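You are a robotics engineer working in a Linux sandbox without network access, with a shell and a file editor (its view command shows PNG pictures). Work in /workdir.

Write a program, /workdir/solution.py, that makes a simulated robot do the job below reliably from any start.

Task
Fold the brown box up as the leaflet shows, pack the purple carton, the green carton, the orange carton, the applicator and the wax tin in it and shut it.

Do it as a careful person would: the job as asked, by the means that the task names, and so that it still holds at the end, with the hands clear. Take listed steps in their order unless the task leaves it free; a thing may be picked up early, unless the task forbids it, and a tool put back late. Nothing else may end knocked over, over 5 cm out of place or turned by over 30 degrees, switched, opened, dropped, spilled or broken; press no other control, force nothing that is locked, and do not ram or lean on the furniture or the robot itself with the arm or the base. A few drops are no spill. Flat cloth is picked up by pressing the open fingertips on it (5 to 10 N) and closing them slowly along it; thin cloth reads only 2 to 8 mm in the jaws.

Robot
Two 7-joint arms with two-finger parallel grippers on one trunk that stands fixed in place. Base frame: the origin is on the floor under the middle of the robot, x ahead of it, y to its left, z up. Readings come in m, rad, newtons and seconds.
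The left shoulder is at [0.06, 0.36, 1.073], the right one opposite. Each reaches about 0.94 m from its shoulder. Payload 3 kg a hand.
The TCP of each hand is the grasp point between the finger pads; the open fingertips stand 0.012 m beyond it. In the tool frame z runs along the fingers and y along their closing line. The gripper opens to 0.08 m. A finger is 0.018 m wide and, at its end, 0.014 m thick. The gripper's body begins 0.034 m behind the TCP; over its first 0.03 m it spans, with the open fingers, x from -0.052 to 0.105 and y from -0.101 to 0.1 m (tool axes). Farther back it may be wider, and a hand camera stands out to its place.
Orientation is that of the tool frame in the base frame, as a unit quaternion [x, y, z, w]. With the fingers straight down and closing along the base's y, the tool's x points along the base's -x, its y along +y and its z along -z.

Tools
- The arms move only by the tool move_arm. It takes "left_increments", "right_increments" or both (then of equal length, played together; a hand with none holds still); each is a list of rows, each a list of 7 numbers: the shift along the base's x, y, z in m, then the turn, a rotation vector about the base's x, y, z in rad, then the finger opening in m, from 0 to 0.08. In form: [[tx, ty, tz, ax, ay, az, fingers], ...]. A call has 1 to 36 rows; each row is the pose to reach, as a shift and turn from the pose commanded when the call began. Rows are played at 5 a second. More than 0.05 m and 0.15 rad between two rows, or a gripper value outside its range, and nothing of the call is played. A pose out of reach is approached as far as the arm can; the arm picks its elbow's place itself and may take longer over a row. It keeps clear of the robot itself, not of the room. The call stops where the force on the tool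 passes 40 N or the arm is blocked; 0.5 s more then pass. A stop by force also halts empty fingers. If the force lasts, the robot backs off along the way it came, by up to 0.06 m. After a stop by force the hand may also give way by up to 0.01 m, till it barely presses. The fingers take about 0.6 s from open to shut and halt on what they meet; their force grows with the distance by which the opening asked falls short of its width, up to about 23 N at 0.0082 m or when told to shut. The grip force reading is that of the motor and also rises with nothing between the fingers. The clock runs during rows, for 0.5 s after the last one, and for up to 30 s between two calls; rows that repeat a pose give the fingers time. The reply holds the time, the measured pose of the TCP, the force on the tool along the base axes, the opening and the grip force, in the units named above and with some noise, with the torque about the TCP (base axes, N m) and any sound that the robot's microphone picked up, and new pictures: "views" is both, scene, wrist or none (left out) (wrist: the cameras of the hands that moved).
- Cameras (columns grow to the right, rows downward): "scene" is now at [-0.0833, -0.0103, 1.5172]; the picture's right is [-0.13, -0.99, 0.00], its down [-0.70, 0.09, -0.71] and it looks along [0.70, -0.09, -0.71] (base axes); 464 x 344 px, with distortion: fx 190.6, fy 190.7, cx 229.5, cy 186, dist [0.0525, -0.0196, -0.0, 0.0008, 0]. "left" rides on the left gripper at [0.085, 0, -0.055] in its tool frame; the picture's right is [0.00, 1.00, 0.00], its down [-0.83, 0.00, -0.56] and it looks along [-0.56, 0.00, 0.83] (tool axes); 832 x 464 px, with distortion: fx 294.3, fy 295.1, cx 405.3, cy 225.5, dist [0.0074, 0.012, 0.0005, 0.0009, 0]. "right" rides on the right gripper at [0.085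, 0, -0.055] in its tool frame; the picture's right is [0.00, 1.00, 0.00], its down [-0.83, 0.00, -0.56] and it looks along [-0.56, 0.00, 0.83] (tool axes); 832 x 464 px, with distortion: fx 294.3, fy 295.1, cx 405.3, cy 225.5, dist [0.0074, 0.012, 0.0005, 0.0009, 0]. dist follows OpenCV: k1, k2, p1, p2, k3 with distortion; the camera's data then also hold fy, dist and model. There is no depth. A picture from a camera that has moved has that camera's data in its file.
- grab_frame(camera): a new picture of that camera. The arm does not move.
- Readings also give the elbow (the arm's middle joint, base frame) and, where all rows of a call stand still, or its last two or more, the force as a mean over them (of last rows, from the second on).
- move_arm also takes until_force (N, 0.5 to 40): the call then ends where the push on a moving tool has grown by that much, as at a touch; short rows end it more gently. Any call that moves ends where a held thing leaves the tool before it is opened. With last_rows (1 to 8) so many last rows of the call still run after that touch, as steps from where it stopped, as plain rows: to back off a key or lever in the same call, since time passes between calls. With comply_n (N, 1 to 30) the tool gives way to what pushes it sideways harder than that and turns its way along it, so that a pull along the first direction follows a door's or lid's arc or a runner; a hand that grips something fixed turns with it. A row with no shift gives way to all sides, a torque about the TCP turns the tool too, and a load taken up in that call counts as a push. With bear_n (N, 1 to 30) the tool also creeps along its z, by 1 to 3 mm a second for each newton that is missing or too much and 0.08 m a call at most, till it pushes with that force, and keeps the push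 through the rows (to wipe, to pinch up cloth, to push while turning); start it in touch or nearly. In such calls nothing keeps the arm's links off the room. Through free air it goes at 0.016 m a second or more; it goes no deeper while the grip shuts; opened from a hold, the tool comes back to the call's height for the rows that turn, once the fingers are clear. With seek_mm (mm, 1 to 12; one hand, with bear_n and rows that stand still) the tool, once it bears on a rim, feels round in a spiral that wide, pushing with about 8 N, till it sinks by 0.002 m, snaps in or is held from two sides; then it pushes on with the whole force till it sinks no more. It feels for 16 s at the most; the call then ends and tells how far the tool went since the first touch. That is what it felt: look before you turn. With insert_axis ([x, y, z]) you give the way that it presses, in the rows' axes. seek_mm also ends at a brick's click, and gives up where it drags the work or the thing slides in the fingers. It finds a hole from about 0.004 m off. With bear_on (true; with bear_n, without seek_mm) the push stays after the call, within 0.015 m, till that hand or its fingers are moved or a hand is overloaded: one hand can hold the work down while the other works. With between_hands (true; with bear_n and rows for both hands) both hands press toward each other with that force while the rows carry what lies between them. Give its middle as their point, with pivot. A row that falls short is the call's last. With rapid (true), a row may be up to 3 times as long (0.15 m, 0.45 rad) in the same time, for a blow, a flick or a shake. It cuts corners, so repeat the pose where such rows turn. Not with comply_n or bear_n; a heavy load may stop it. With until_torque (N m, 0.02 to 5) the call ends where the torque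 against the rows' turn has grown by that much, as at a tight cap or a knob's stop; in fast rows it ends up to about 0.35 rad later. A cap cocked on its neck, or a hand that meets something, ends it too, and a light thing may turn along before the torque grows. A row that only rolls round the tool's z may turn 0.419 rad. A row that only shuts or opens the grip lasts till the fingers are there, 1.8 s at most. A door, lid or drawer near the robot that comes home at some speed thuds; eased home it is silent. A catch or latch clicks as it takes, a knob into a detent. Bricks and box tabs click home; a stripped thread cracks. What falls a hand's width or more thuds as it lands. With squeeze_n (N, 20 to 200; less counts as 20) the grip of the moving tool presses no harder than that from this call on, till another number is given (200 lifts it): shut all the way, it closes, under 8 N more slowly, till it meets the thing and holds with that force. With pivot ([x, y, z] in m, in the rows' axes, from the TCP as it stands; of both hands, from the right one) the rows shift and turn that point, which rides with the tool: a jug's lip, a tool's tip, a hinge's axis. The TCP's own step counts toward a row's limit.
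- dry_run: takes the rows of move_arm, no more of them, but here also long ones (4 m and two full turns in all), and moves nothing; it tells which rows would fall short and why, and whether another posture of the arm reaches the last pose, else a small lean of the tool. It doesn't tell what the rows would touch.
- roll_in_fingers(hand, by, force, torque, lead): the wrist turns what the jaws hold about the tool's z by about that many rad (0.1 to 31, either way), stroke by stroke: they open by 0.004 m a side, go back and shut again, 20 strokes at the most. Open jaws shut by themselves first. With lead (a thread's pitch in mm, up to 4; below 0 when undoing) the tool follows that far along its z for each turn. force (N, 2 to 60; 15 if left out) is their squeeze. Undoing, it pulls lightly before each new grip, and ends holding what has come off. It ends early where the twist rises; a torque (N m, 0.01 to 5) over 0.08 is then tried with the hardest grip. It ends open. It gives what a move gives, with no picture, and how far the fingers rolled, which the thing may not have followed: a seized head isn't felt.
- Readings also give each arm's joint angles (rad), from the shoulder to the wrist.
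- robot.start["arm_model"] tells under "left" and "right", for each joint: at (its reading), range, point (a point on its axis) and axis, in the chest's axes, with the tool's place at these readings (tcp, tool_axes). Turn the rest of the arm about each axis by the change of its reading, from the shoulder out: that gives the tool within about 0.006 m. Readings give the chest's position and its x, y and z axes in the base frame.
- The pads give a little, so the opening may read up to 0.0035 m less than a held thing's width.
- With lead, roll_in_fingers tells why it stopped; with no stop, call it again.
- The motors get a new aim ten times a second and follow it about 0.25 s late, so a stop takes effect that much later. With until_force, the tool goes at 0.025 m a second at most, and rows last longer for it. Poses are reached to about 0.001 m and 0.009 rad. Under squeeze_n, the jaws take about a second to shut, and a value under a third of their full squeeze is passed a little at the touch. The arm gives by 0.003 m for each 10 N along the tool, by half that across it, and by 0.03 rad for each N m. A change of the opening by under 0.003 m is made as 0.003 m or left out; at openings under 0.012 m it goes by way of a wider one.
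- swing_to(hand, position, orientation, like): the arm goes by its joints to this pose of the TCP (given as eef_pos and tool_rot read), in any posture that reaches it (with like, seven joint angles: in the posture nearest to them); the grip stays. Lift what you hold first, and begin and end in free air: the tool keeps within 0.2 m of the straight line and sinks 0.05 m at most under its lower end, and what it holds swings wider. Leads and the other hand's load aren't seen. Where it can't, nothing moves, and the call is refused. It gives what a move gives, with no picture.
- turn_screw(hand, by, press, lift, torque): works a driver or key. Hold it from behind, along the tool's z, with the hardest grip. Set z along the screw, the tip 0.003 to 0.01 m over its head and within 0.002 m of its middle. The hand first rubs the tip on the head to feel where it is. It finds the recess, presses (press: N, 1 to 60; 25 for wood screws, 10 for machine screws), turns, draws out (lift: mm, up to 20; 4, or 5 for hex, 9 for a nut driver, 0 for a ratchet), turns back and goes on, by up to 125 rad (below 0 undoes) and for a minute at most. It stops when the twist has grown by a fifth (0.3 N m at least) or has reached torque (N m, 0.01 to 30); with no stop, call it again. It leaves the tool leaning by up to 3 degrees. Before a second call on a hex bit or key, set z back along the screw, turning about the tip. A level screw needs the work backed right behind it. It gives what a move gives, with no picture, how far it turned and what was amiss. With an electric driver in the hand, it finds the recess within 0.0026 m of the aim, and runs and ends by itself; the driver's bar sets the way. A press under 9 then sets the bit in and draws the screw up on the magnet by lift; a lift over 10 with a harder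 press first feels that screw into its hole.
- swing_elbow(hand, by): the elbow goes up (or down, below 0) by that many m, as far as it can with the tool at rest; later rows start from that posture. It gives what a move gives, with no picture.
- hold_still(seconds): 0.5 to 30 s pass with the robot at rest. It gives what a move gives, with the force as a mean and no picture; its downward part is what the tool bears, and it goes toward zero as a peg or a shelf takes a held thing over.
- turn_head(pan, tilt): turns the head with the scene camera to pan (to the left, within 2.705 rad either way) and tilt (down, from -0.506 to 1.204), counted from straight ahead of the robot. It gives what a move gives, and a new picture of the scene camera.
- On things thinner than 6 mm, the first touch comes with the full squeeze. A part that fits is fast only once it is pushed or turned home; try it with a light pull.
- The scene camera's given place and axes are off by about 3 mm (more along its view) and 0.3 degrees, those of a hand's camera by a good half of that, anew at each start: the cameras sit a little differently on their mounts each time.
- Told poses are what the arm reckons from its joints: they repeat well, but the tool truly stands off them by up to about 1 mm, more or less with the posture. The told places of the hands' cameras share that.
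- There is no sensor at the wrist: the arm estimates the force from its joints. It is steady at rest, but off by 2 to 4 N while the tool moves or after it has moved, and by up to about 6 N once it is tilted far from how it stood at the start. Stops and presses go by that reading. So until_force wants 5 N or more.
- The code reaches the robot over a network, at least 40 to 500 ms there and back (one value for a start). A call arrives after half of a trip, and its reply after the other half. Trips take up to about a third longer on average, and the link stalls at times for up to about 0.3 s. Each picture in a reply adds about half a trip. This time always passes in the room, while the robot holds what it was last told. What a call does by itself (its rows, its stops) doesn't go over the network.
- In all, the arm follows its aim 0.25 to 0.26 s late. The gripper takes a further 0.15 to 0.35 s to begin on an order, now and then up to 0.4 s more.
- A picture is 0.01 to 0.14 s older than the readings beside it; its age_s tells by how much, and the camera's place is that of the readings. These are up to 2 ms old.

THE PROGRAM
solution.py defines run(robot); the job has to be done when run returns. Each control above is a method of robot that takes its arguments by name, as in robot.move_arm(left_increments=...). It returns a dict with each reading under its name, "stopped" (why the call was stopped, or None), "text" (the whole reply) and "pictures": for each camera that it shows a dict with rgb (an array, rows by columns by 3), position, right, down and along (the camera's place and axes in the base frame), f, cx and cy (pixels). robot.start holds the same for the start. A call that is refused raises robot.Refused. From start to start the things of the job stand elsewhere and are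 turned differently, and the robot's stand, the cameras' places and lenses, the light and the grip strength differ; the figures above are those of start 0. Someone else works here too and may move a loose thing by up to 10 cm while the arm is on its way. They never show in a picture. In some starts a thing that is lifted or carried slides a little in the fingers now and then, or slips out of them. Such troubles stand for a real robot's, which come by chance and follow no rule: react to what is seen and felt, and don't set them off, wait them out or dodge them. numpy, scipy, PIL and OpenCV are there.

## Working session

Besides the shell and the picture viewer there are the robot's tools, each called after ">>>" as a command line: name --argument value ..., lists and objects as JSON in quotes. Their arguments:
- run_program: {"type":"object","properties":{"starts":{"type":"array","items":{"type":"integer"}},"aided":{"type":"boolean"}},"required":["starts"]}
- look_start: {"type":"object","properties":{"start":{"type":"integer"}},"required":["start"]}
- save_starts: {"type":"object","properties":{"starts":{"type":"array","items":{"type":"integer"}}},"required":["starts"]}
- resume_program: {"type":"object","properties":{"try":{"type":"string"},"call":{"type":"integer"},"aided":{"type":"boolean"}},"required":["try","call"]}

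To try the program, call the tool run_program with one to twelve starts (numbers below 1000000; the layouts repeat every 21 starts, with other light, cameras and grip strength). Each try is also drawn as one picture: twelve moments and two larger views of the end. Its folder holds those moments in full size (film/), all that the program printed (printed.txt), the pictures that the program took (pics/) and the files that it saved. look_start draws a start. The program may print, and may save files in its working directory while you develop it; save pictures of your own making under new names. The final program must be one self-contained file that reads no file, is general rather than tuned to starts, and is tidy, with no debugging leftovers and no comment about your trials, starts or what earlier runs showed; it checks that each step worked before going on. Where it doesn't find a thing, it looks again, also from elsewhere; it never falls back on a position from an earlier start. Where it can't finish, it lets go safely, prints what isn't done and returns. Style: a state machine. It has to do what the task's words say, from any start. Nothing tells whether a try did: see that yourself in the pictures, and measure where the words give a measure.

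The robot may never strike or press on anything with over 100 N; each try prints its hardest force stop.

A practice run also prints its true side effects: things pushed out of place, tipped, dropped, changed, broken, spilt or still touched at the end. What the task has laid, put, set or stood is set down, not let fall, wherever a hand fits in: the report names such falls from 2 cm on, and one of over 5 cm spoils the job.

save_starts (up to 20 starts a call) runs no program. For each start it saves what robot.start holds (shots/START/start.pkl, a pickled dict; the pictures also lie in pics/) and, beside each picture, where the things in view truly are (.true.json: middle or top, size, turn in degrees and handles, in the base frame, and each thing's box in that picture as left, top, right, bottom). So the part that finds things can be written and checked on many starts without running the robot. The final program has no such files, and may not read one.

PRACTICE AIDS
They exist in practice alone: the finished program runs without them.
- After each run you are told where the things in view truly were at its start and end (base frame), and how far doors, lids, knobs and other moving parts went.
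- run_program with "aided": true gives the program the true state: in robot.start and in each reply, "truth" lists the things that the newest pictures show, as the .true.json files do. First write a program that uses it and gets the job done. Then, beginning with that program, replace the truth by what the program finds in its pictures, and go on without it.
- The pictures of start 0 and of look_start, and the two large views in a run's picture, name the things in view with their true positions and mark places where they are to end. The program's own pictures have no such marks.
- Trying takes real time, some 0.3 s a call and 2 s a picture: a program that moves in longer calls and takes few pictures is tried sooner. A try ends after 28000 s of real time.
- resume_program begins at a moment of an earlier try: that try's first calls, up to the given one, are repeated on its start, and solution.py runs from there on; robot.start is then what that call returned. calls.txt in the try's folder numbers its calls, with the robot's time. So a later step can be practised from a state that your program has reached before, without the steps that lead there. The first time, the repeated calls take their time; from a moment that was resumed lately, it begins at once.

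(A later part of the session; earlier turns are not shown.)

```bash
cd /workdir; ls; wc -l src/*.py
```

```text
dev
keep
pics
runs
shots
solution.py
src
start0
tmp
   242 src/a_geometry.py
   168 src/b_arms.py
   531 src/c_eyes.py
   582 src/d_hands.py
   168 src/e_pack.py
   250 src/f_job.py
   165 src/z_dev.py
  2106 total
```

```bash
cd /workdir; cat src/a_geometry.py src/b_arms.py
```

```text
"""Folds a mailer box from its flat blank, packs five goods in it and shuts it.

The job is a state machine (class Job). Each state makes one move (class Hands), looks at the
outcome through the wrist cameras (class Eyes) and picks the next state from what it sees.

Places in the room are in metres. Places on the box are in millimetres, in its own axes: X points
to the side wall nearest the robot, Y to the lid, Z up. Angles are in degrees unless noted.
"""
import collections
import contextlib
import enum
import functools
import math
import re

import cv2
import numpy as np
from scipy.spatial.transform import Rotation as Rot

LEFT, RIGHT = 'left', 'right'
OTHER = {LEFT: RIGHT, RIGHT: LEFT}
UP = np.array([0.0, 0.0, 1.0])
TABLE = 0.74        # height of the table top
TIP = 0.012         # from the TCP to the fingertips
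CARD = 3.0          # thickness of the card, mm
FLAT = 3.8          # a panel folded less than this lies on the table
REACH = 0.712       # longest usable stretch of an arm
SHOULDER = {LEFT: np.array([0.06, 0.36, 1.073]), RIGHT: np.array([0.06, -0.36, 1.073])}
WRIST_MIDDLE = {LEFT: -1.45, RIGHT: 1.3}    # middle of each hand's range of turn, rad


class Setback(Exception):
    """A move or a look went wrong; the state may be tried again."""


# ---------------------------------------------------------------------------- geometry

def sind(angle):
    return math.sin(math.radians(angle))


def cosd(angle):
    return math.cos(math.radians(angle))


def tand(angle):
    return math.tan(math.radians(angle))


def atand(y, x):
    return math.degrees(math.atan2(y, x))


def wrap(angle, period=2 * math.pi):
    return (angle + period / 2) % period - period / 2


def unit(v):
    return np.asarray(v, float) / np.linalg.norm(v)


def turn_about(axis, angle):
    return Rot.from_rotvec(np.asarray(axis, float) * math.radians(angle))


def tool_turn(fingers, camera):
    """Orientation with the fingers along one direction and the hand's camera towards another."""
    z = unit(fingers)
    y = unit(np.cross(z, camera))
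    return Rot.from_matrix(np.column_stack([np.cross(y, z), y, z]))


def stretch(hand, tip, turn):
    """How far the arm must stretch to put its fingertips at this pose."""
    z = turn.apply(UP)
    span = tip - 0.219 * z - SHOULDER[hand]
    along = span @ z
    return math.hypot(along, np.linalg.norm(span - along * z) - 0.088)


def hand_yaw(hand, turn):
    """The hand's turn about the vertical, unwrapped to the range of its wrist, rad."""
    back, z = turn.apply([-1, 0, 0]), turn.apply(UP)
    axis = np.cross(z, -UP)
    if np.linalg.norm(axis) > 1e-6:
        back = Rot.from_rotvec(unit(axis) * math.atan2(np.linalg.norm(axis), -z[2])).apply(back)
    return WRIST_MIDDLE[hand] + wrap(math.atan2(back[1], back[0]) - WRIST_MIDDLE[hand])


def leaned(pose, axis, angle, pivot=0.0):
    """The pose tilted about an axis through the point that lies pivot above the fingertips."""
    tilt = turn_about(axis, angle)
    return (pose[0] + UP * pivot - tilt.apply(UP * pivot), tilt * pose[1], *pose[2:])


def lean_needed(hand, poses, axis, pivot=0.0):
    """The least tilt that brings all these poses within reach."""
    for angle in range(40):
        if all(stretch(hand, *leaned(p, axis, angle, pivot)[:2]) <= REACH for p in poses):
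            break
    return angle


# ---------------------------------------------------------------------------- the box

Panel = collections.namedtuple('Panel', 'parent hinge outward outline')


def mirrored(half):
    return half + [(-x, y) for x, y in reversed(half)]


def blank_panels():
    """The panels as they lie in the flat blank. Each outline begins and ends at the hinge."""
    panels = {
        'base': Panel(None, (0, 0), (0, 0), mirrored([(101.5, -91.5), (101.5, 91.5)])),
        'front': Panel('base', (0, -91.5), (0, -1), mirrored([(103, -91.5), (103, -144.5)])),
        'ridge': Panel('front', (0, -144.5), (0, -1), mirrored([(98.6, -144.5), (98.6, -151.5)])),
        'inner': Panel('ridge', (0, -151.5), (0, -1), mirrored(
            [(98.6, -151.5), (96, -202.7), (74, -202.7), (73, -205.7), (42, -205.7), (41, -202.7)])),
        'back': Panel('base', (0, 91.5), (0, 1), mirrored([(101.5, 91.5), (101.5, 144.5)])),
        'lid': Panel('back', (0, 144.5), (0, 1), mirrored([(97, 144.5), (97, 317)])),
        'flap': Panel('lid', (0, 317), (0, 1), mirrored([(93, 317), (81, 362)])),
    }
    side = [(101.5, -88.5), (154.5, -88.5), (154.5, 88.5), (101.5, 88.5)]
    ear = [(104.5, 88.5), (104.5, 148.5), (142.5, 148.5), (152.5, 128.5), (152.5, 88.5)]
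    wing = [(97, 151.5), (108, 154), (120, 163), (133, 181.5), (142, 200), (142, 294.5), (97, 310.5)]
    for name, sx in (('near', 1), ('far', -1)):
        panels[f'{name} side'] = Panel('base', (sx * 101.5, 0), (sx, 0), [(sx * x, y) for x, y in side])
        panels[f'{name} wing'] = Panel('lid', (sx * 97, 255), (sx, 0), [(sx * x, y) for x, y in wing])
        for end, sy in (('front', -1), ('back', 1)):
            panels[f'{name} {end} ear'] = Panel(
                f'{name} side', (sx * 128, sy * 88.5), (0, sy), [(sx * x, sy * y) for x, y in ear])
    return panels


PANELS = blank_panels()
HINGED = list(PANELS)[1:]
SIDES = ['near side', 'far side']
FRONT_EARS = ['far front ear', 'near front ear']
BACK_EARS = ['near back ear', 'far back ear']
WINGS = ['near wing', 'far wing']


class Box:
    """Where the box stands and how far each panel is folded. The yaw is in rad."""

    def __init__(self, x, y, yaw, folds=None):
        self.origin = np.array([x, y, TABLE])
        self.yaw = yaw
        self.turn = Rot.from_euler('z', yaw)
        self.folds = dict(folds or dict.fromkeys(HINGED, 0.0))

    def point(self, x, y, z):
        return self.origin + self.turn.apply([x, y, z]) / 1000

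    def way(self, x, y, z):
        return self.turn.apply([x, y, z])

    def local(self, point):
        return self.turn.inv().apply(np.asarray(point) - self.origin) * 1000

    def holds(self, point):
        """Whether the point lies over the box's floor."""
        x, y, _ = self.local(point)
        return abs(x) < 100 and abs(y) < 88

    def lid_point(self, back, lid, x, along, below=0.0):
        """A point of the lid, given the folds of the back wall and of the lid."""
        slope = back + lid
        return self.point(x, 91.5 + 53 * cosd(back) + along * cosd(slope) - below * sind(slope),
                          1.5 + 53 * sind(back) + along * sind(slope) + below * cosd(slope))

    def top(self):
        """The height of the box's highest point."""
        frames = panel_frames(self.folds)
        return TABLE + max((np.array(PANELS[name].outline) @ turn[0, 2, :2] + shift[0, 2]).max()
                           for name, (turn, shift) in frames.items()) / 1000


def panel_frames(folds):
    """The turns and shifts that take each panel from the flat blank to the folded box.

    A fold may be an array of angles; all turns and shifts are stacks.
    """
    frames = {'base': (np.eye(3)[None], np.zeros((1, 3)))}
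    for name in HINGED:
        panel = PANELS[name]
        pivot = np.array([*panel.hinge, CARD / 2])
        fold = Rot.from_rotvec(np.outer(np.radians(folds[name]), np.cross([*panel.outward, 0], UP))).as_matrix()
        turn, shift = frames[panel.parent]
        frames[name] = (turn @ fold, shift + (turn @ (pivot - fold @ pivot)[..., None])[..., 0])
    return frames


class Crease:
    """The upright plane across a crease that lies on the table: mm outward from it and mm up."""

    WIDTH = {'near side': 53, 'far side': 53, 'near wing': 45, 'far wing': 45, 'flap': 45,
             'ridge': 58.5, 'front': 53}

    def __init__(self, box, name, x=0.0, most=90, table_edge=0.0):
        panel = PANELS[name]
        self.origin = box.point(panel.hinge[0] + x, panel.hinge[1], 0)
        self.outward = box.way(*panel.outward, 0)
        self.along = box.way(abs(panel.outward[1]), abs(panel.outward[0]), 0)
        self.width = self.WIDTH[name]
        self.fold = box.folds[name] + (box.folds['inner'] if name == 'ridge' else 0)
        self.most = most    # the fold that a stroke should reach
        self.overhangs = self.point(self.width, 0)[0] < table_edge - 0.02

    def point(self, out, up):
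        return self.origin + (self.outward * out + UP * up) / 1000

    def local(self, point):
        return np.array([(point - self.origin) @ self.outward, point[2] - TABLE]) * 1000

    def turn(self, roll):
        """A hand that closes across the crease, its outer finger raised by the roll."""
        return tool_turn(sind(roll) * self.outward - cosd(roll) * UP, self.along)

    def stance(self, inset, roll, gap, height=CARD):
        """The pose whose inner finger stands so far inside the crease."""
        half = gap / 2 + 9
        return self.point(half * cosd(roll) - inset, height + half * sind(roll)), self.turn(roll)

    def edge_in_hand(self, inset, fold, roll):
        """The panel's edge as seen from the inner fingertip: across the jaws and up the fingers."""
        out = inset + self.width * cosd(fold) + 1.5 * sind(fold)
        up = self.width * sind(fold) - 1.5 * cosd(fold) - 1.5
        return out * cosd(roll) + up * sind(roll), up * cosd(roll) - out * sind(roll)

    def gap_at(self, inset, fold, roll):
        """The opening at which the outer finger touches the panel."""
        if fold < 90 + roll:
            return self.edge_in_hand(inset, fold, roll)[0] - 9
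        return (inset * sind(fold) + 1.5 + 1.5 * cosd(fold)) / sind(fold - roll) - 9

    def inset_for(self, roll):
        """The inset at which the outer finger of the open hand touches the panel's edge."""
        return (89 / cosd(roll) - self.width * cosd(self.fold) - 1.5 * sind(self.fold)
                - (self.width * sind(self.fold) - CARD) * tand(roll))


# ---------------------------------------------------------------------------- the arms

class Arms:
    """Moves the fingertips along waypoints (tip, turn[, opening in mm]) and keeps the readings."""

    TRAVEL_HEIGHT = 0.87
    ELBOW_OUT = [-2.0, 0.7, 1.9, 2.4, -0.75, 1.1, -1.3]     # the posture of a parked arm, rad

    def __init__(self, robot):
        self.robot = robot
        self.reply = robot.start
        self.clicks = 0
        self.opening = {h: min(80.0, self.gap(h)) for h in (LEFT, RIGHT)}
        self.aim = {h: self.pose(h) for h in (LEFT, RIGHT)}

    def pose(self, hand):
        turn = Rot.from_quat(self.reply[hand + '_tool_rot'])
        return np.array(self.reply[hand + '_eef_pos']) + turn.apply(UP * TIP), turn

    def tip(self, hand):
        return self.pose(hand)[0]

    def force(self, hand):
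        return np.array(self.reply[hand + '_force'])

    def gap(self, hand):
        return 1000 * self.reply[hand + '_opening']

    def grip(self, hand):
        return self.reply[hand + '_gripper_force']

    def sync(self, hand):
        self.aim[hand] = self.pose(hand)

    @staticmethod
    def increments(start, poses):
        """The rows of move_arm that lead from start through the poses."""
        tcp = start[0] - start[1].apply(UP * TIP)
        return [[*(tip - turn.apply(UP * TIP) - tcp), *(turn * start[1].inv()).as_rotvec(), gap / 1000]
                for tip, turn, gap in poses]

    def call(self, rows, **options):
        """One move_arm. Tells whether it ran to its end."""
        rows = {h + '_increments': np.array(r, float).tolist() for h, r in rows.items()}
        try:
            self.reply = self.robot.move_arm(**rows, views='none', **options)
        except self.robot.Refused as refusal:
            raise Setback(f'a move was refused: {refusal}') from refusal
        self.clicks += self.reply['text'].count('click')
        return not self.reply['stopped']

    def interpolate(self, hand, waypoints, step):
        """Poses close enough for rows, turning the way round that the wrist allows."""
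        (tip0, turn0), gap = self.aim[hand], self.opening[hand]
        poses = []
        for tip, turn, *opening in waypoints:
            gap = opening[0] if opening else gap
            yaw0, yaw = hand_yaw(hand, turn0), hand_yaw(hand, turn)
            lean0, lean = turn0 * Rot.from_euler('z', yaw0), turn * Rot.from_euler('z', yaw)
            tilt = (lean * lean0.inv()).as_rotvec()
            rows = max(np.linalg.norm(tip - tip0) / step, (np.linalg.norm(tilt) + abs(yaw - yaw0)) / 0.13)
            for s in np.linspace(0, 1, max(1, math.ceil(rows - 1e-6)) + 1)[1:]:
                between = Rot.from_rotvec(tilt * s) * lean0 * Rot.from_euler('z', -yaw0 - (yaw - yaw0) * s)
                poses.append((tip0 + (tip - tip0) * s, between, gap))
            tip0, turn0 = tip, turn
        return poses

    def follow(self, waypoints, step=0.04, laden=False, **options):
        """Plays the waypoints of one or both hands. Tells whether the hands got there.

        Card that slips off a finger stops a call too; only a laden hand stays stopped then.
        """
        paths = {h: self.interpolate(h, w, step) for h, w in waypoints.items()}
        count = max(len(path) for path in paths.values())
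        for path in paths.values():
            path += [path[-1]] * (count - len(path))
        first = 0
        while first < count:
            end = first + 1
            while end < min(count, first + 36) and all(
                    (path[end][1] * self.aim[h][1].inv()).magnitude() < 2.8 for h, path in paths.items()):
                end += 1
            done = self.call({h: self.increments(self.aim[h], path[first:end]) for h, path in paths.items()},
                             **options)
            if not done and not laden and 'held thing' in self.reply['stopped']:
                first = min(end - 1, first + int(re.search(r'row (\d+)', self.reply['stopped'])[1]) - 1)
                for hand in paths:
                    self.sync(hand)
                continue
            for hand, path in paths.items():
                self.aim[hand], self.opening[hand] = path[end - 1][:2], path[end - 1][2]
            if not (done and all(self.arrived(hand) for hand in paths)):
                for hand in paths:
                    self.sync(hand)
                return False
            first = end
        return True

    def arrived(self, hand):
        (tip, turn), (aim, aim_turn) = self.pose(hand), self.aim[hand]
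        give = 0.006 + 0.0007 * np.linalg.norm(self.force(hand))
        return np.linalg.norm(tip - aim) < give and (turn * aim_turn.inv()).magnitude() < 0.08

    def move(self, hand, *waypoints, **options):
        return self.follow({hand: waypoints}, **options)

    def must(self, hand, *waypoints, **options):
        if not self.move(hand, *waypoints, **options):
            raise Setback(f"the {hand} hand did not arrive ({self.reply['stopped'] or 'out of reach'})")
        return True

    def shift(self, hand, by, *opening, **options):
        tip, turn = self.aim[hand]
        return self.move(hand, (tip + by, turn, *opening), **options)

    def set_jaws(self, hand, opening):
        return self.shift(hand, np.zeros(3), opening)

    def rows(self, hand, rows, **options):
        """Plays rows that count from the pose last commanded, as moves in contact need."""
        done = self.call({hand: rows}, **options)
        self.sync(hand)
        self.opening[hand] = 1000 * rows[-1][6]
        return done

    def nudge(self, hand, shifts, **options):
        return self.rows(hand, [[*by, 0, 0, 0, self.opening[hand] / 1000] for by in shifts], **options)

    def route(self, hand, tip, turn, opening, height=TRAVEL_HEIGHT):
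        """Waypoints up, across and down."""
        self.sync(hand)
        here, here_turn = self.aim[hand]
        rise = [(np.array([*here[:2], height]), here_turn)] if here[2] < height - 0.005 else []
        return rise + [(np.array([*tip[:2], max(height, tip[2])]), turn, opening), (tip, turn)]

    def travel(self, hand, tip, turn, opening, height=TRAVEL_HEIGHT):
        self.must(hand, *self.route(hand, tip, turn, opening, height))

    def park(self, hand):
        """Takes the hand up and out to its own side, clear of the other arm and of the view."""
        aside = np.array([0, 1.0 if hand == LEFT else -1.0, 0])
        place, upright = np.array([0.48, 0.40 if hand == LEFT else -0.60, 1.0]), tool_turn(-UP, aside)
        for last in (False, True):
            self.sync(hand)
            tip, turn = self.aim[hand]
            if np.linalg.norm(tip - place) < 0.01:
                break
            risen = np.array([*tip[:2], max(tip[2], 0.86)])
            away = risen + 0.3 * (place - risen)
            if not (self.must if last else self.move)(hand, (risen, turn), (away, turn), (place, upright, 80)):
                self.shift(OTHER[hand], 0.05 * (UP - aside))
        if self.cramped(hand):
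            with contextlib.suppress(self.robot.Refused):
                self.reply = self.robot.swing_to(hand=hand, position=(place + UP * TIP).tolist(),
                                                 orientation=upright.as_quat().tolist(), like=self.ELBOW_OUT)
            self.sync(hand)

    def cramped(self, hand):
        """Whether the shoulder stands so that the arm could not reach across."""
        return self.reply[hand + '_joint angles'][1] < 0.1

    def wait(self, seconds):
        self.reply = self.robot.hold_still(seconds=seconds)

    def picture(self, camera):
        return self.robot.grab_frame(camera=camera)['pictures'][camera]
```

```bash
cd /workdir; cat src/d_hands.py | head -330
```

```text
# ---------------------------------------------------------------------------- folding moves

def widest_roll(gap):
    """The roll at which the palm of a hand standing on its inner finger nears the table."""
    overhang = 94 - gap / 2
    return math.degrees(math.acos(4 / math.hypot(46, overhang))) - atand(overhang, 46)


def plan_bend(crease, most):
    """The inset and the (roll, gap, opening asked) rows that bend a panel by rolling and closing."""
    fold, overhang = crease.fold, crease.overhangs
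    for roll in np.arange(-20 if overhang else -1 if fold < 9 else 0.5, 26):
        inset = crease.inset_for(roll)
        hooked = crease.edge_in_hand(inset, fold, roll)[1]
        if hooked < 23:
            break
    asked = 76.9 if overhang or fold >= 22 else 74 if fold < 9 else 75.4
    gap, rows = 80, [(roll, 79, asked)] * 3
    while roll + 2.5 < widest_roll(gap) - 1 and fold < most:
        roll += 2.5
        while crease.edge_in_hand(inset, fold, roll)[1] < hooked and fold < 90 + roll:
            fold += 0.25
        gap = crease.gap_at(inset, fold, roll)
        asked = gap - 3 if gap <= asked - 0.05 else asked
        rows.append((roll, gap - 1, asked))
    if hooked > 18:
        while fold < min(most, 104 + roll) and gap > 17:
            gap -= 3.05
            roll = min(roll, widest_roll(gap - 2))
            while crease.gap_at(inset, fold, roll) > gap and fold < most:
                fold += 0.25
            rows.append((roll, gap - 1, gap - 3))
        rows += plan_tip_push(inset, fold, most, roll, gap, rows[-1][2], 5)
    return inset, rows[0][0], rows


def plan_overfold(crease, most):
    """The same for a standing panel that is to be pushed over and down."""
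    for first_roll in range(24, 0, -1):
        inset = crease.inset_for(first_roll)
        if crease.edge_in_hand(inset, crease.fold, first_roll)[1] > 20:
            break
    fold, roll, gap, rows = crease.fold, first_roll, 80, []
    while fold < 90 + roll:
        gap -= 3.05
        roll = min(roll + 2, widest_roll(gap - 2) - 1)
        while crease.gap_at(inset, fold, roll) > gap and fold < most:
            fold += 0.25
        rows.append((roll, gap - 1, gap - 2))
    return inset, first_roll, rows + plan_tip_push(inset, fold, most, roll, gap, gap - 2, 4)


def plan_tip_push(inset, fold, most, roll, gap, asked, step):
    """Rows in which the outer fingertip follows one spot of the panel over the crease."""
    radius, rows = (gap + 9) * sind(roll) / sind(fold), []
    while fold < most:
        fold = min(most, fold + step)
        out = inset + radius * cosd(fold) + 1.5 * sind(fold)
        up = radius * sind(fold) - 1.5 * cosd(fold) - 1.5
        gap = math.hypot(out, up) - 9
        asked = gap - 2 if gap <= asked - 1.05 else asked
        rows.append((atand(up, out), gap, asked))
    return rows


Hold = collections.namedtuple('Hold', 'hand spot camera opening lean')
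FRONT_HOLD = Hold(LEFT, (65, -155), (1, 0), 66, 0)
HOLDS = {'near side': Hold(RIGHT, (-40, 20), (-1, 0), 80, 0), 'far side': FRONT_HOLD,
         'near back ear': FRONT_HOLD, 'far back ear': FRONT_HOLD,
         'far front ear': Hold(LEFT, (68, -188), (0, -1), 30, 14),
         'near front ear': Hold(RIGHT, (0, 170), (0, 1), 80, 0)}


class Hands:
    """The moves that fold the box. Each starts and ends with the fingers clear of the card."""

    SINK = 0.45     # mm that an arm's aim must sink for each newton of push
    SWAY = 0.1      # mm that a pressing fingertip strays forward for each newton
    DENT = 0.45     # mm that the card gives under a touch
    DWELL = 5       # s for which a fold is held; it then keeps 0.6 of its angle

    def __init__(self, arms):
        self.arms = arms
        self.holder = LEFT
        self.clicked = False    # whether the front wall's tabs were heard to click into their slots

    # ---- one finger holds the sheet down, the other folds the panel beyond the crease

    def roll_of(self, crease):
        return math.degrees(math.asin(self.arms.pose(RIGHT)[1].apply(UP) @ crease.outward))

    def height_of(self, crease, across):
        """The height of the point that lies across mm outward of the right fingertips' middle."""
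        return crease.local(self.arms.tip(RIGHT))[1] + across * sind(self.roll_of(crease))

    def press_down(self, crease, roll, gap, height, force, extra_roll):
        """Sinks the inner finger onto the sheet until it pushes with about that force."""
        shares = np.minimum(1, np.arange(1, 9) / 7)
        extra_roll += 0.07 * force - 0.5 * crease.outward[0]
        bottom = CARD - self.SINK * force
        poses = [(*crease.stance(s, roll + s * extra_roll, gap, height + s * (bottom - height)), gap) for s in shares]
        rows = np.array(self.arms.increments(crease.stance(0, roll, gap, height), poses))
        rows[:, 0] -= self.SWAY * force * shares / 1000
        return self.arms.rows(RIGHT, rows)

    def pry(self, crease):
        """Cracks a crease: the outer finger pinches the panel's edge and rolls it up."""
        arms, inset, force, flat = self.arms, 9, 25, crease.fold < FLAT
        roll = -math.degrees(3.9 / (crease.width + inset)) if flat else -1
        gap = crease.gap_at(inset, crease.fold, roll)
        table = self.feel_table(crease, inset + 16, roll, gap) if flat else -0.4
        arms.travel(RIGHT, *crease.stance(inset - 5, roll, gap, 16), gap, height=TABLE + (0.014 if flat else 0.13))
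        arms.must(RIGHT, crease.stance(inset - 5, roll, gap, table + 5.6), step=0.006)
        arms.move(RIGHT, crease.stance(inset + 2, roll, gap, table + 5.2), step=0.002)
        if self.press_down(crease, roll, gap, CARD + 1.2, force, 0.6) and (not flat or self.level(crease, gap, table, force)):
            asked = gap
            for squeeze in (6.3, 3.1):
                asked -= squeeze
                if not arms.rows(RIGHT, [[*(-0.0005 * crease.outward), 0, 0, 0, asked / 1000]] * 3) or arms.grip(RIGHT) > 6:
                    break
            gap = arms.gap(RIGHT)
            rolls = np.linspace(0, min(widest_roll(gap) + 3.5, 42 - 0.8 * crease.fold), 15)
            poses = [(*crease.stance(r * inset / 520, r, gap - min(3, r / 10) * inset / 26), asked) for r in rolls]
            if not arms.reply['stopped'] and self.play(poses) and arms.gap(RIGHT) > asked:
                arms.wait(self.DWELL)
        self.step_off(crease)

    def feel_table(self, crease, inset, roll, gap):
        """The height at which the right arm finds the table, by a touch on the flat panel, mm."""
        self.arms.travel(RIGHT, *crease.stance(inset, roll, gap, 14), gap)
        self.arms.move(RIGHT, crease.stance(inset, roll, gap, 2), step=0.001, until_force=5)
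        return self.height_of(crease, gap / 2 + 9) - CARD + self.DENT

    def play(self, poses):
        """Plays the poses as steps from the first, which stands for the right hand's present aim."""
        return all(self.arms.rows(RIGHT, self.arms.increments(poses[first], poses[first + 1:first + 37]))
                   for first in range(0, len(poses) - 1, 36))

    def level(self, crease, gap, table, force):
        """Trims roll and push until the outer finger just grazes the table."""
        for _ in range(3):
            roll, lack = self.roll_of(crease), force - self.arms.force(RIGHT)[2]
            high = self.height_of(crease, gap / 2) - table - 0.1
            if abs(high) < 0.2 and abs(lack) < 4:
                break
            poses = [(*crease.stance(0, roll - s * math.degrees(high / (gap + 9)), gap, CARD - 0.4 * lack * s), gap)
                     for s in (0.33, 0.67, 1)]
            if not self.arms.rows(RIGHT, self.arms.increments(crease.stance(0, roll, gap), poses)):
                return False
        return True

    def bend(self, crease):
        """Bends a panel whose edge is off the table."""
        self.stroke(crease, *plan_bend(crease, min(crease.most, 140)), force=20)
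        self.step_off(crease)

    def turn_up(self, crease):
        """Takes a half-raised panel by its faces and turns it on."""
        arms, fold = self.arms, crease.fold
        edge = np.array([crease.width * cosd(fold) + 1.5 * sind(fold), 1.5 + crease.width * sind(fold) - 1.5 * cosd(fold)])

        def grip_at(angle, radius):
            return crease.point(radius * cosd(angle), 1.5 + radius * sind(angle)), crease.turn(angle - 90)

        for roll in range(-22, 0):
            depth = min(20, (edge[1] + 13.5 * sind(roll) - 1.5) / cosd(roll))
            gap = max(22, 3 + (6 + depth * cosd(fold - roll)) / sind(fold - roll))
            middle = edge + np.array([[sind(roll), cosd(roll)], [-cosd(roll), sind(roll)]]) @ [depth, 3 - gap / 2]
            around = crease.point(*middle), crease.turn(roll)
            above = around[0] - around[1].apply(UP * 0.04), around[1]
            if max(stretch(RIGHT, *around), stretch(RIGHT, *above)) < REACH:
                break
        radius = crease.width - depth + 2
        most = min(crease.most, 88 + atand(radius + 47, 103))
        arms.travel(RIGHT, *above, gap, height=above[0][2] + 0.04)
        arms.must(RIGHT, around, step=0.006)
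        arms.set_jaws(RIGHT, 0)
        arms.move(RIGHT, grip_at(90 + roll, radius), step=0.002)
        arms.move(RIGHT, *(grip_at(angle, radius) for angle in np.linspace(90 + roll, most, 16)))
        arms.wait(self.DWELL)
        self.note('turned')
        rest = max(90 + roll, 0.6 * most)
        arms.move(RIGHT, *(grip_at(angle, radius) for angle in np.linspace(most, rest, 8)))
        arms.must(RIGHT, *[(*arms.aim[RIGHT], 40)] * 3, grip_at(rest, crease.width + 25))

    def overfold(self, crease):
        """Folds a standing panel nearly flat onto the sheet, so that it stays upright."""
        if self.stroke(crease, *plan_overfold(crease, crease.most), force=18):
            self.arms.wait(self.DWELL)
        self.step_off(crease)

    def stroke(self, crease, inset, roll, rows, force):
        """Stands the inner finger on the sheet and plays the rows. Tells whether they ran to their end."""
        arms = self.arms
        tip, turn = crease.stance(inset - 4, roll, 80, 4.8)
        arms.must(RIGHT, *arms.route(RIGHT, tip - turn.apply(UP * 0.035), turn, 80), (tip - turn.apply(UP * 0.006), turn))
        arms.move(RIGHT, (tip, turn), crease.stance(inset + 1.5, roll, 80, 4.8), step=0.002)
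        going = self.press_down(crease, roll, 80, self.height_of(crease, -49), force, 0)
        for _ in range(2):
            lack = force - arms.force(RIGHT)[2]
            if going and abs(lack) >= 3:
                going = arms.nudge(RIGHT, [-UP * 0.0004 * lack * s for s in (0.33, 0.67, 1)])
        return going and self.play([crease.stance(0, roll, 80), *((*crease.stance(0, r, gap), asked) for r, gap, asked in rows)])

    def step_off(self, crease):
        """Takes the weight off the inner finger, opens outward and withdraws."""
        arms = self.arms
        rise = min(0.011, 0.003 + 0.0004 * max(arms.force(RIGHT)[2], 0))
        free = arms.tip(RIGHT)[2] + 0.003
        for _ in range(3):
            if arms.nudge(RIGHT, [UP * rise / 2, UP * rise]) or arms.tip(RIGHT)[2] > free:
                break
        tip, turn = arms.pose(RIGHT)
        across, gap = turn.apply([0, 1, 0]), arms.gap(RIGHT)
        across *= np.sign(across @ crease.outward)
        path = [(tip + across * (g - gap) / 2000, turn, g) for g in np.linspace(gap, 80, 2 + int((80 - gap) / 10))[1:]]
        back = path[-1][0] - turn.apply(UP * 0.03)
        away = [(back, turn, 80), (back + UP * 0.05, crease.turn(0))]
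        if not arms.move(RIGHT, *path, *away):
            arms.must(RIGHT, path[-1], *away)

    def carry(self, box, goal):
        """Slides the box to the goal by its near side wall."""
        arms, fold = self.arms, box.folds['near side']

        def grip_at(place, radius):
            crease = Crease(place, 'near side')
            return crease.point(radius * cosd(fold), 1.5 + radius * sind(fold)), crease.turn(fold - 90)

        arms.travel(RIGHT, *grip_at(box, 75), 30)
        arms.must(RIGHT, grip_at(box, 33), step=0.015)
        arms.set_jaws(RIGHT, 0)
        arms.move(RIGHT, grip_at(goal, 33), step=0.012)
        arms.set_jaws(RIGHT, 30)
        arms.must(RIGHT, grip_at(goal, 80), step=0.02)

    # ---- one hand keeps the box still

    def press_sheet(self, box, hold):
        """Presses the flat sheet on the table with both fingertips, and keeps pressing."""
        arms, force, hand, camera = self.arms, 18, hold.hand, box.way(*hold.camera, 0)
        turn = tool_turn(-UP * cosd(hold.lean) - camera * sind(hold.lean), camera)
        arms.travel(hand, box.point(*hold.spot, 14), turn, hold.opening)
        arms.must(hand, (box.point(*hold.spot, 4.5 + 9 * sind(hold.lean)), turn), step=0.003)
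        push = np.array([-self.SWAY * force, 0, -1.5 - 0.42 * force]) / 1000
        arms.nudge(hand, [push * s for s in np.linspace(0.125, 1, 8)])
        self.keep_pressing(hand, force)

    def press_back_ears(self, box):
        """The right palm bears on the back ears, which keeps the sides upright and the box still."""
        turn = tool_turn(-UP, box.way(0, 1, 0))
        self.arms.travel(RIGHT, box.point(0, 117, 18), turn, 30)
        self.arms.move(RIGHT, (box.point(0, 117, 0), turn), step=0.002)
        self.keep_pressing(RIGHT, 16)

    def keep_pressing(self, hand, force):
        self.holder = hand
        if not self.arms.nudge(hand, [np.zeros(3)] * 4, bear_n=force, bear_on=True):
            raise Setback(f'the {hand} hand could not hold the box down')

    def stop_pressing(self, hand):
        self.arms.nudge(hand, [UP * z for z in (0.005, 0.012, 0.04, 0.08)])

    def grip_near_side(self, box, y, pitch):
        arms, turn = self.arms, tool_turn(box.way(0, sind(pitch), -cosd(pitch)), box.way(0, -1, 0))
        tip, self.holder = box.point(101.5, y, 8 + pitch), LEFT
        arms.travel(LEFT, tip - turn.apply(UP * 0.05), turn, 30)
        arms.must(LEFT, (tip, turn), step=0.02)
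        arms.set_jaws(LEFT, 0)
        arms.shift(LEFT, -UP * 0.0015)

    def release_near_side(self):
        tip, turn = self.arms.aim[LEFT]
        self.arms.must(LEFT, *[(tip + UP * 0.0015, turn, 30)] * 3, (tip - turn.apply(UP * 0.05), turn), step=0.02)

    # ---- the sides

    def push_side(self, hand, box, side, most):
        """Closed fingers fold a side wall over, so far that it springs back to upright."""
        arms, crease, lean = self.arms, Crease(box, side), 24 if hand == LEFT else 0
        turn = tool_turn(-sind(lean) * crease.outward - cosd(lean) * UP, crease.outward)

        def pushing(fold, clear=0.0):
            radius, down = (np.interp(fold + lean, [85, 95], ends) for ends in ([53, 44], [9, 0]))
            out = radius * cosd(fold) + 1.5 * sind(fold) + 9 * cosd(lean) - down * sind(lean)
            up = 1.5 + radius * sind(fold) - 1.5 * cosd(fold) - 9 * sind(lean) - down * cosd(lean)
            return crease.point(out + clear, max(up, 12)) + box.way(0, -0.062, 0), turn

        folds = np.linspace(crease.fold, most, 30)
        path, axis = [pushing(crease.fold, 12), *map(pushing, folds)], turn.apply([1, 0, 0])
        sway = np.clip(lean_needed(hand, path, axis), 17, 20) if hand == LEFT else 0
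        beside, *path = (leaned(pose, axis, sway) for pose in path)
        arms.travel(hand, *beside, 0, height=0.85)
        arms.move(hand, *path)
        arms.wait(self.DWELL)
        reached = folds[np.argmin([np.linalg.norm(arms.tip(hand) - tip) for tip, _ in path])]
        back = [leaned(pushing(fold), axis, sway) for fold in np.linspace(reached, 0.6 * reached - 20, 7)[1:]]
        arms.must(hand, *back, (back[-1][0] + crease.outward * 0.008 + UP * 0.02, back[-1][1]))

    # ---- the ears

    def sweep_ear(self, hand, box, ear, most):
        """The outer finger folds the ear in while the inner one keeps the side wall from tipping."""
        arms, (sx, sy) = self.arms, np.sign(PANELS[ear].hinge)
        side, camera = box.folds[PANELS[ear].parent], -1 if ear == 'far front ear' else 1

        def pose(x, y, swing):
            turn = tool_turn(-UP, box.way(camera * cosd(swing), -camera * sx * sy * sind(swing), 0))
            upright, axis = (box.point(sx * x, sy * y, 16), turn), box.way(0, 1, 0)
            return leaned(upright, axis, lean_needed(hand, [upright], axis, 0.028), 0.028)

        def backed(swing):
            return pose(85 + 8 * min(1, (42 - swing) / 25) + 47 * sind(swing), 38 + 47 * cosd(swing), swing)

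        def pushing(fold, clear=0.0):
            off = 9 * abs(cosd(fold)) + 7 * abs(sind(fold)) + 1.5 + clear
            x = 101.5 + 20 * cosd(side + 6 * cosd(fold)) - 42 * sind(fold) + off * cosd(fold)
            return pose(x, 41.5 + 42 * cosd(fold) + off * sind(fold), 0)

        arms.travel(hand, *backed(42), 80, height=0.85)
        arms.must(hand, *map(backed, np.linspace(42, -8, 14)), *map(pushing, np.linspace(52, most, 13)))
        arms.wait(self.DWELL)
        rest = 0.6 * most - 10
        tip, turn = pushing(rest, 4)
        arms.must(hand, *map(pushing, np.linspace(most - 15, rest, 4)), (tip, turn), (tip + UP * 0.09, turn))

    def tuck_ear(self, box, ear):
        """Closed fingers fold a back ear on, until it stays out of the back wall's way."""
```

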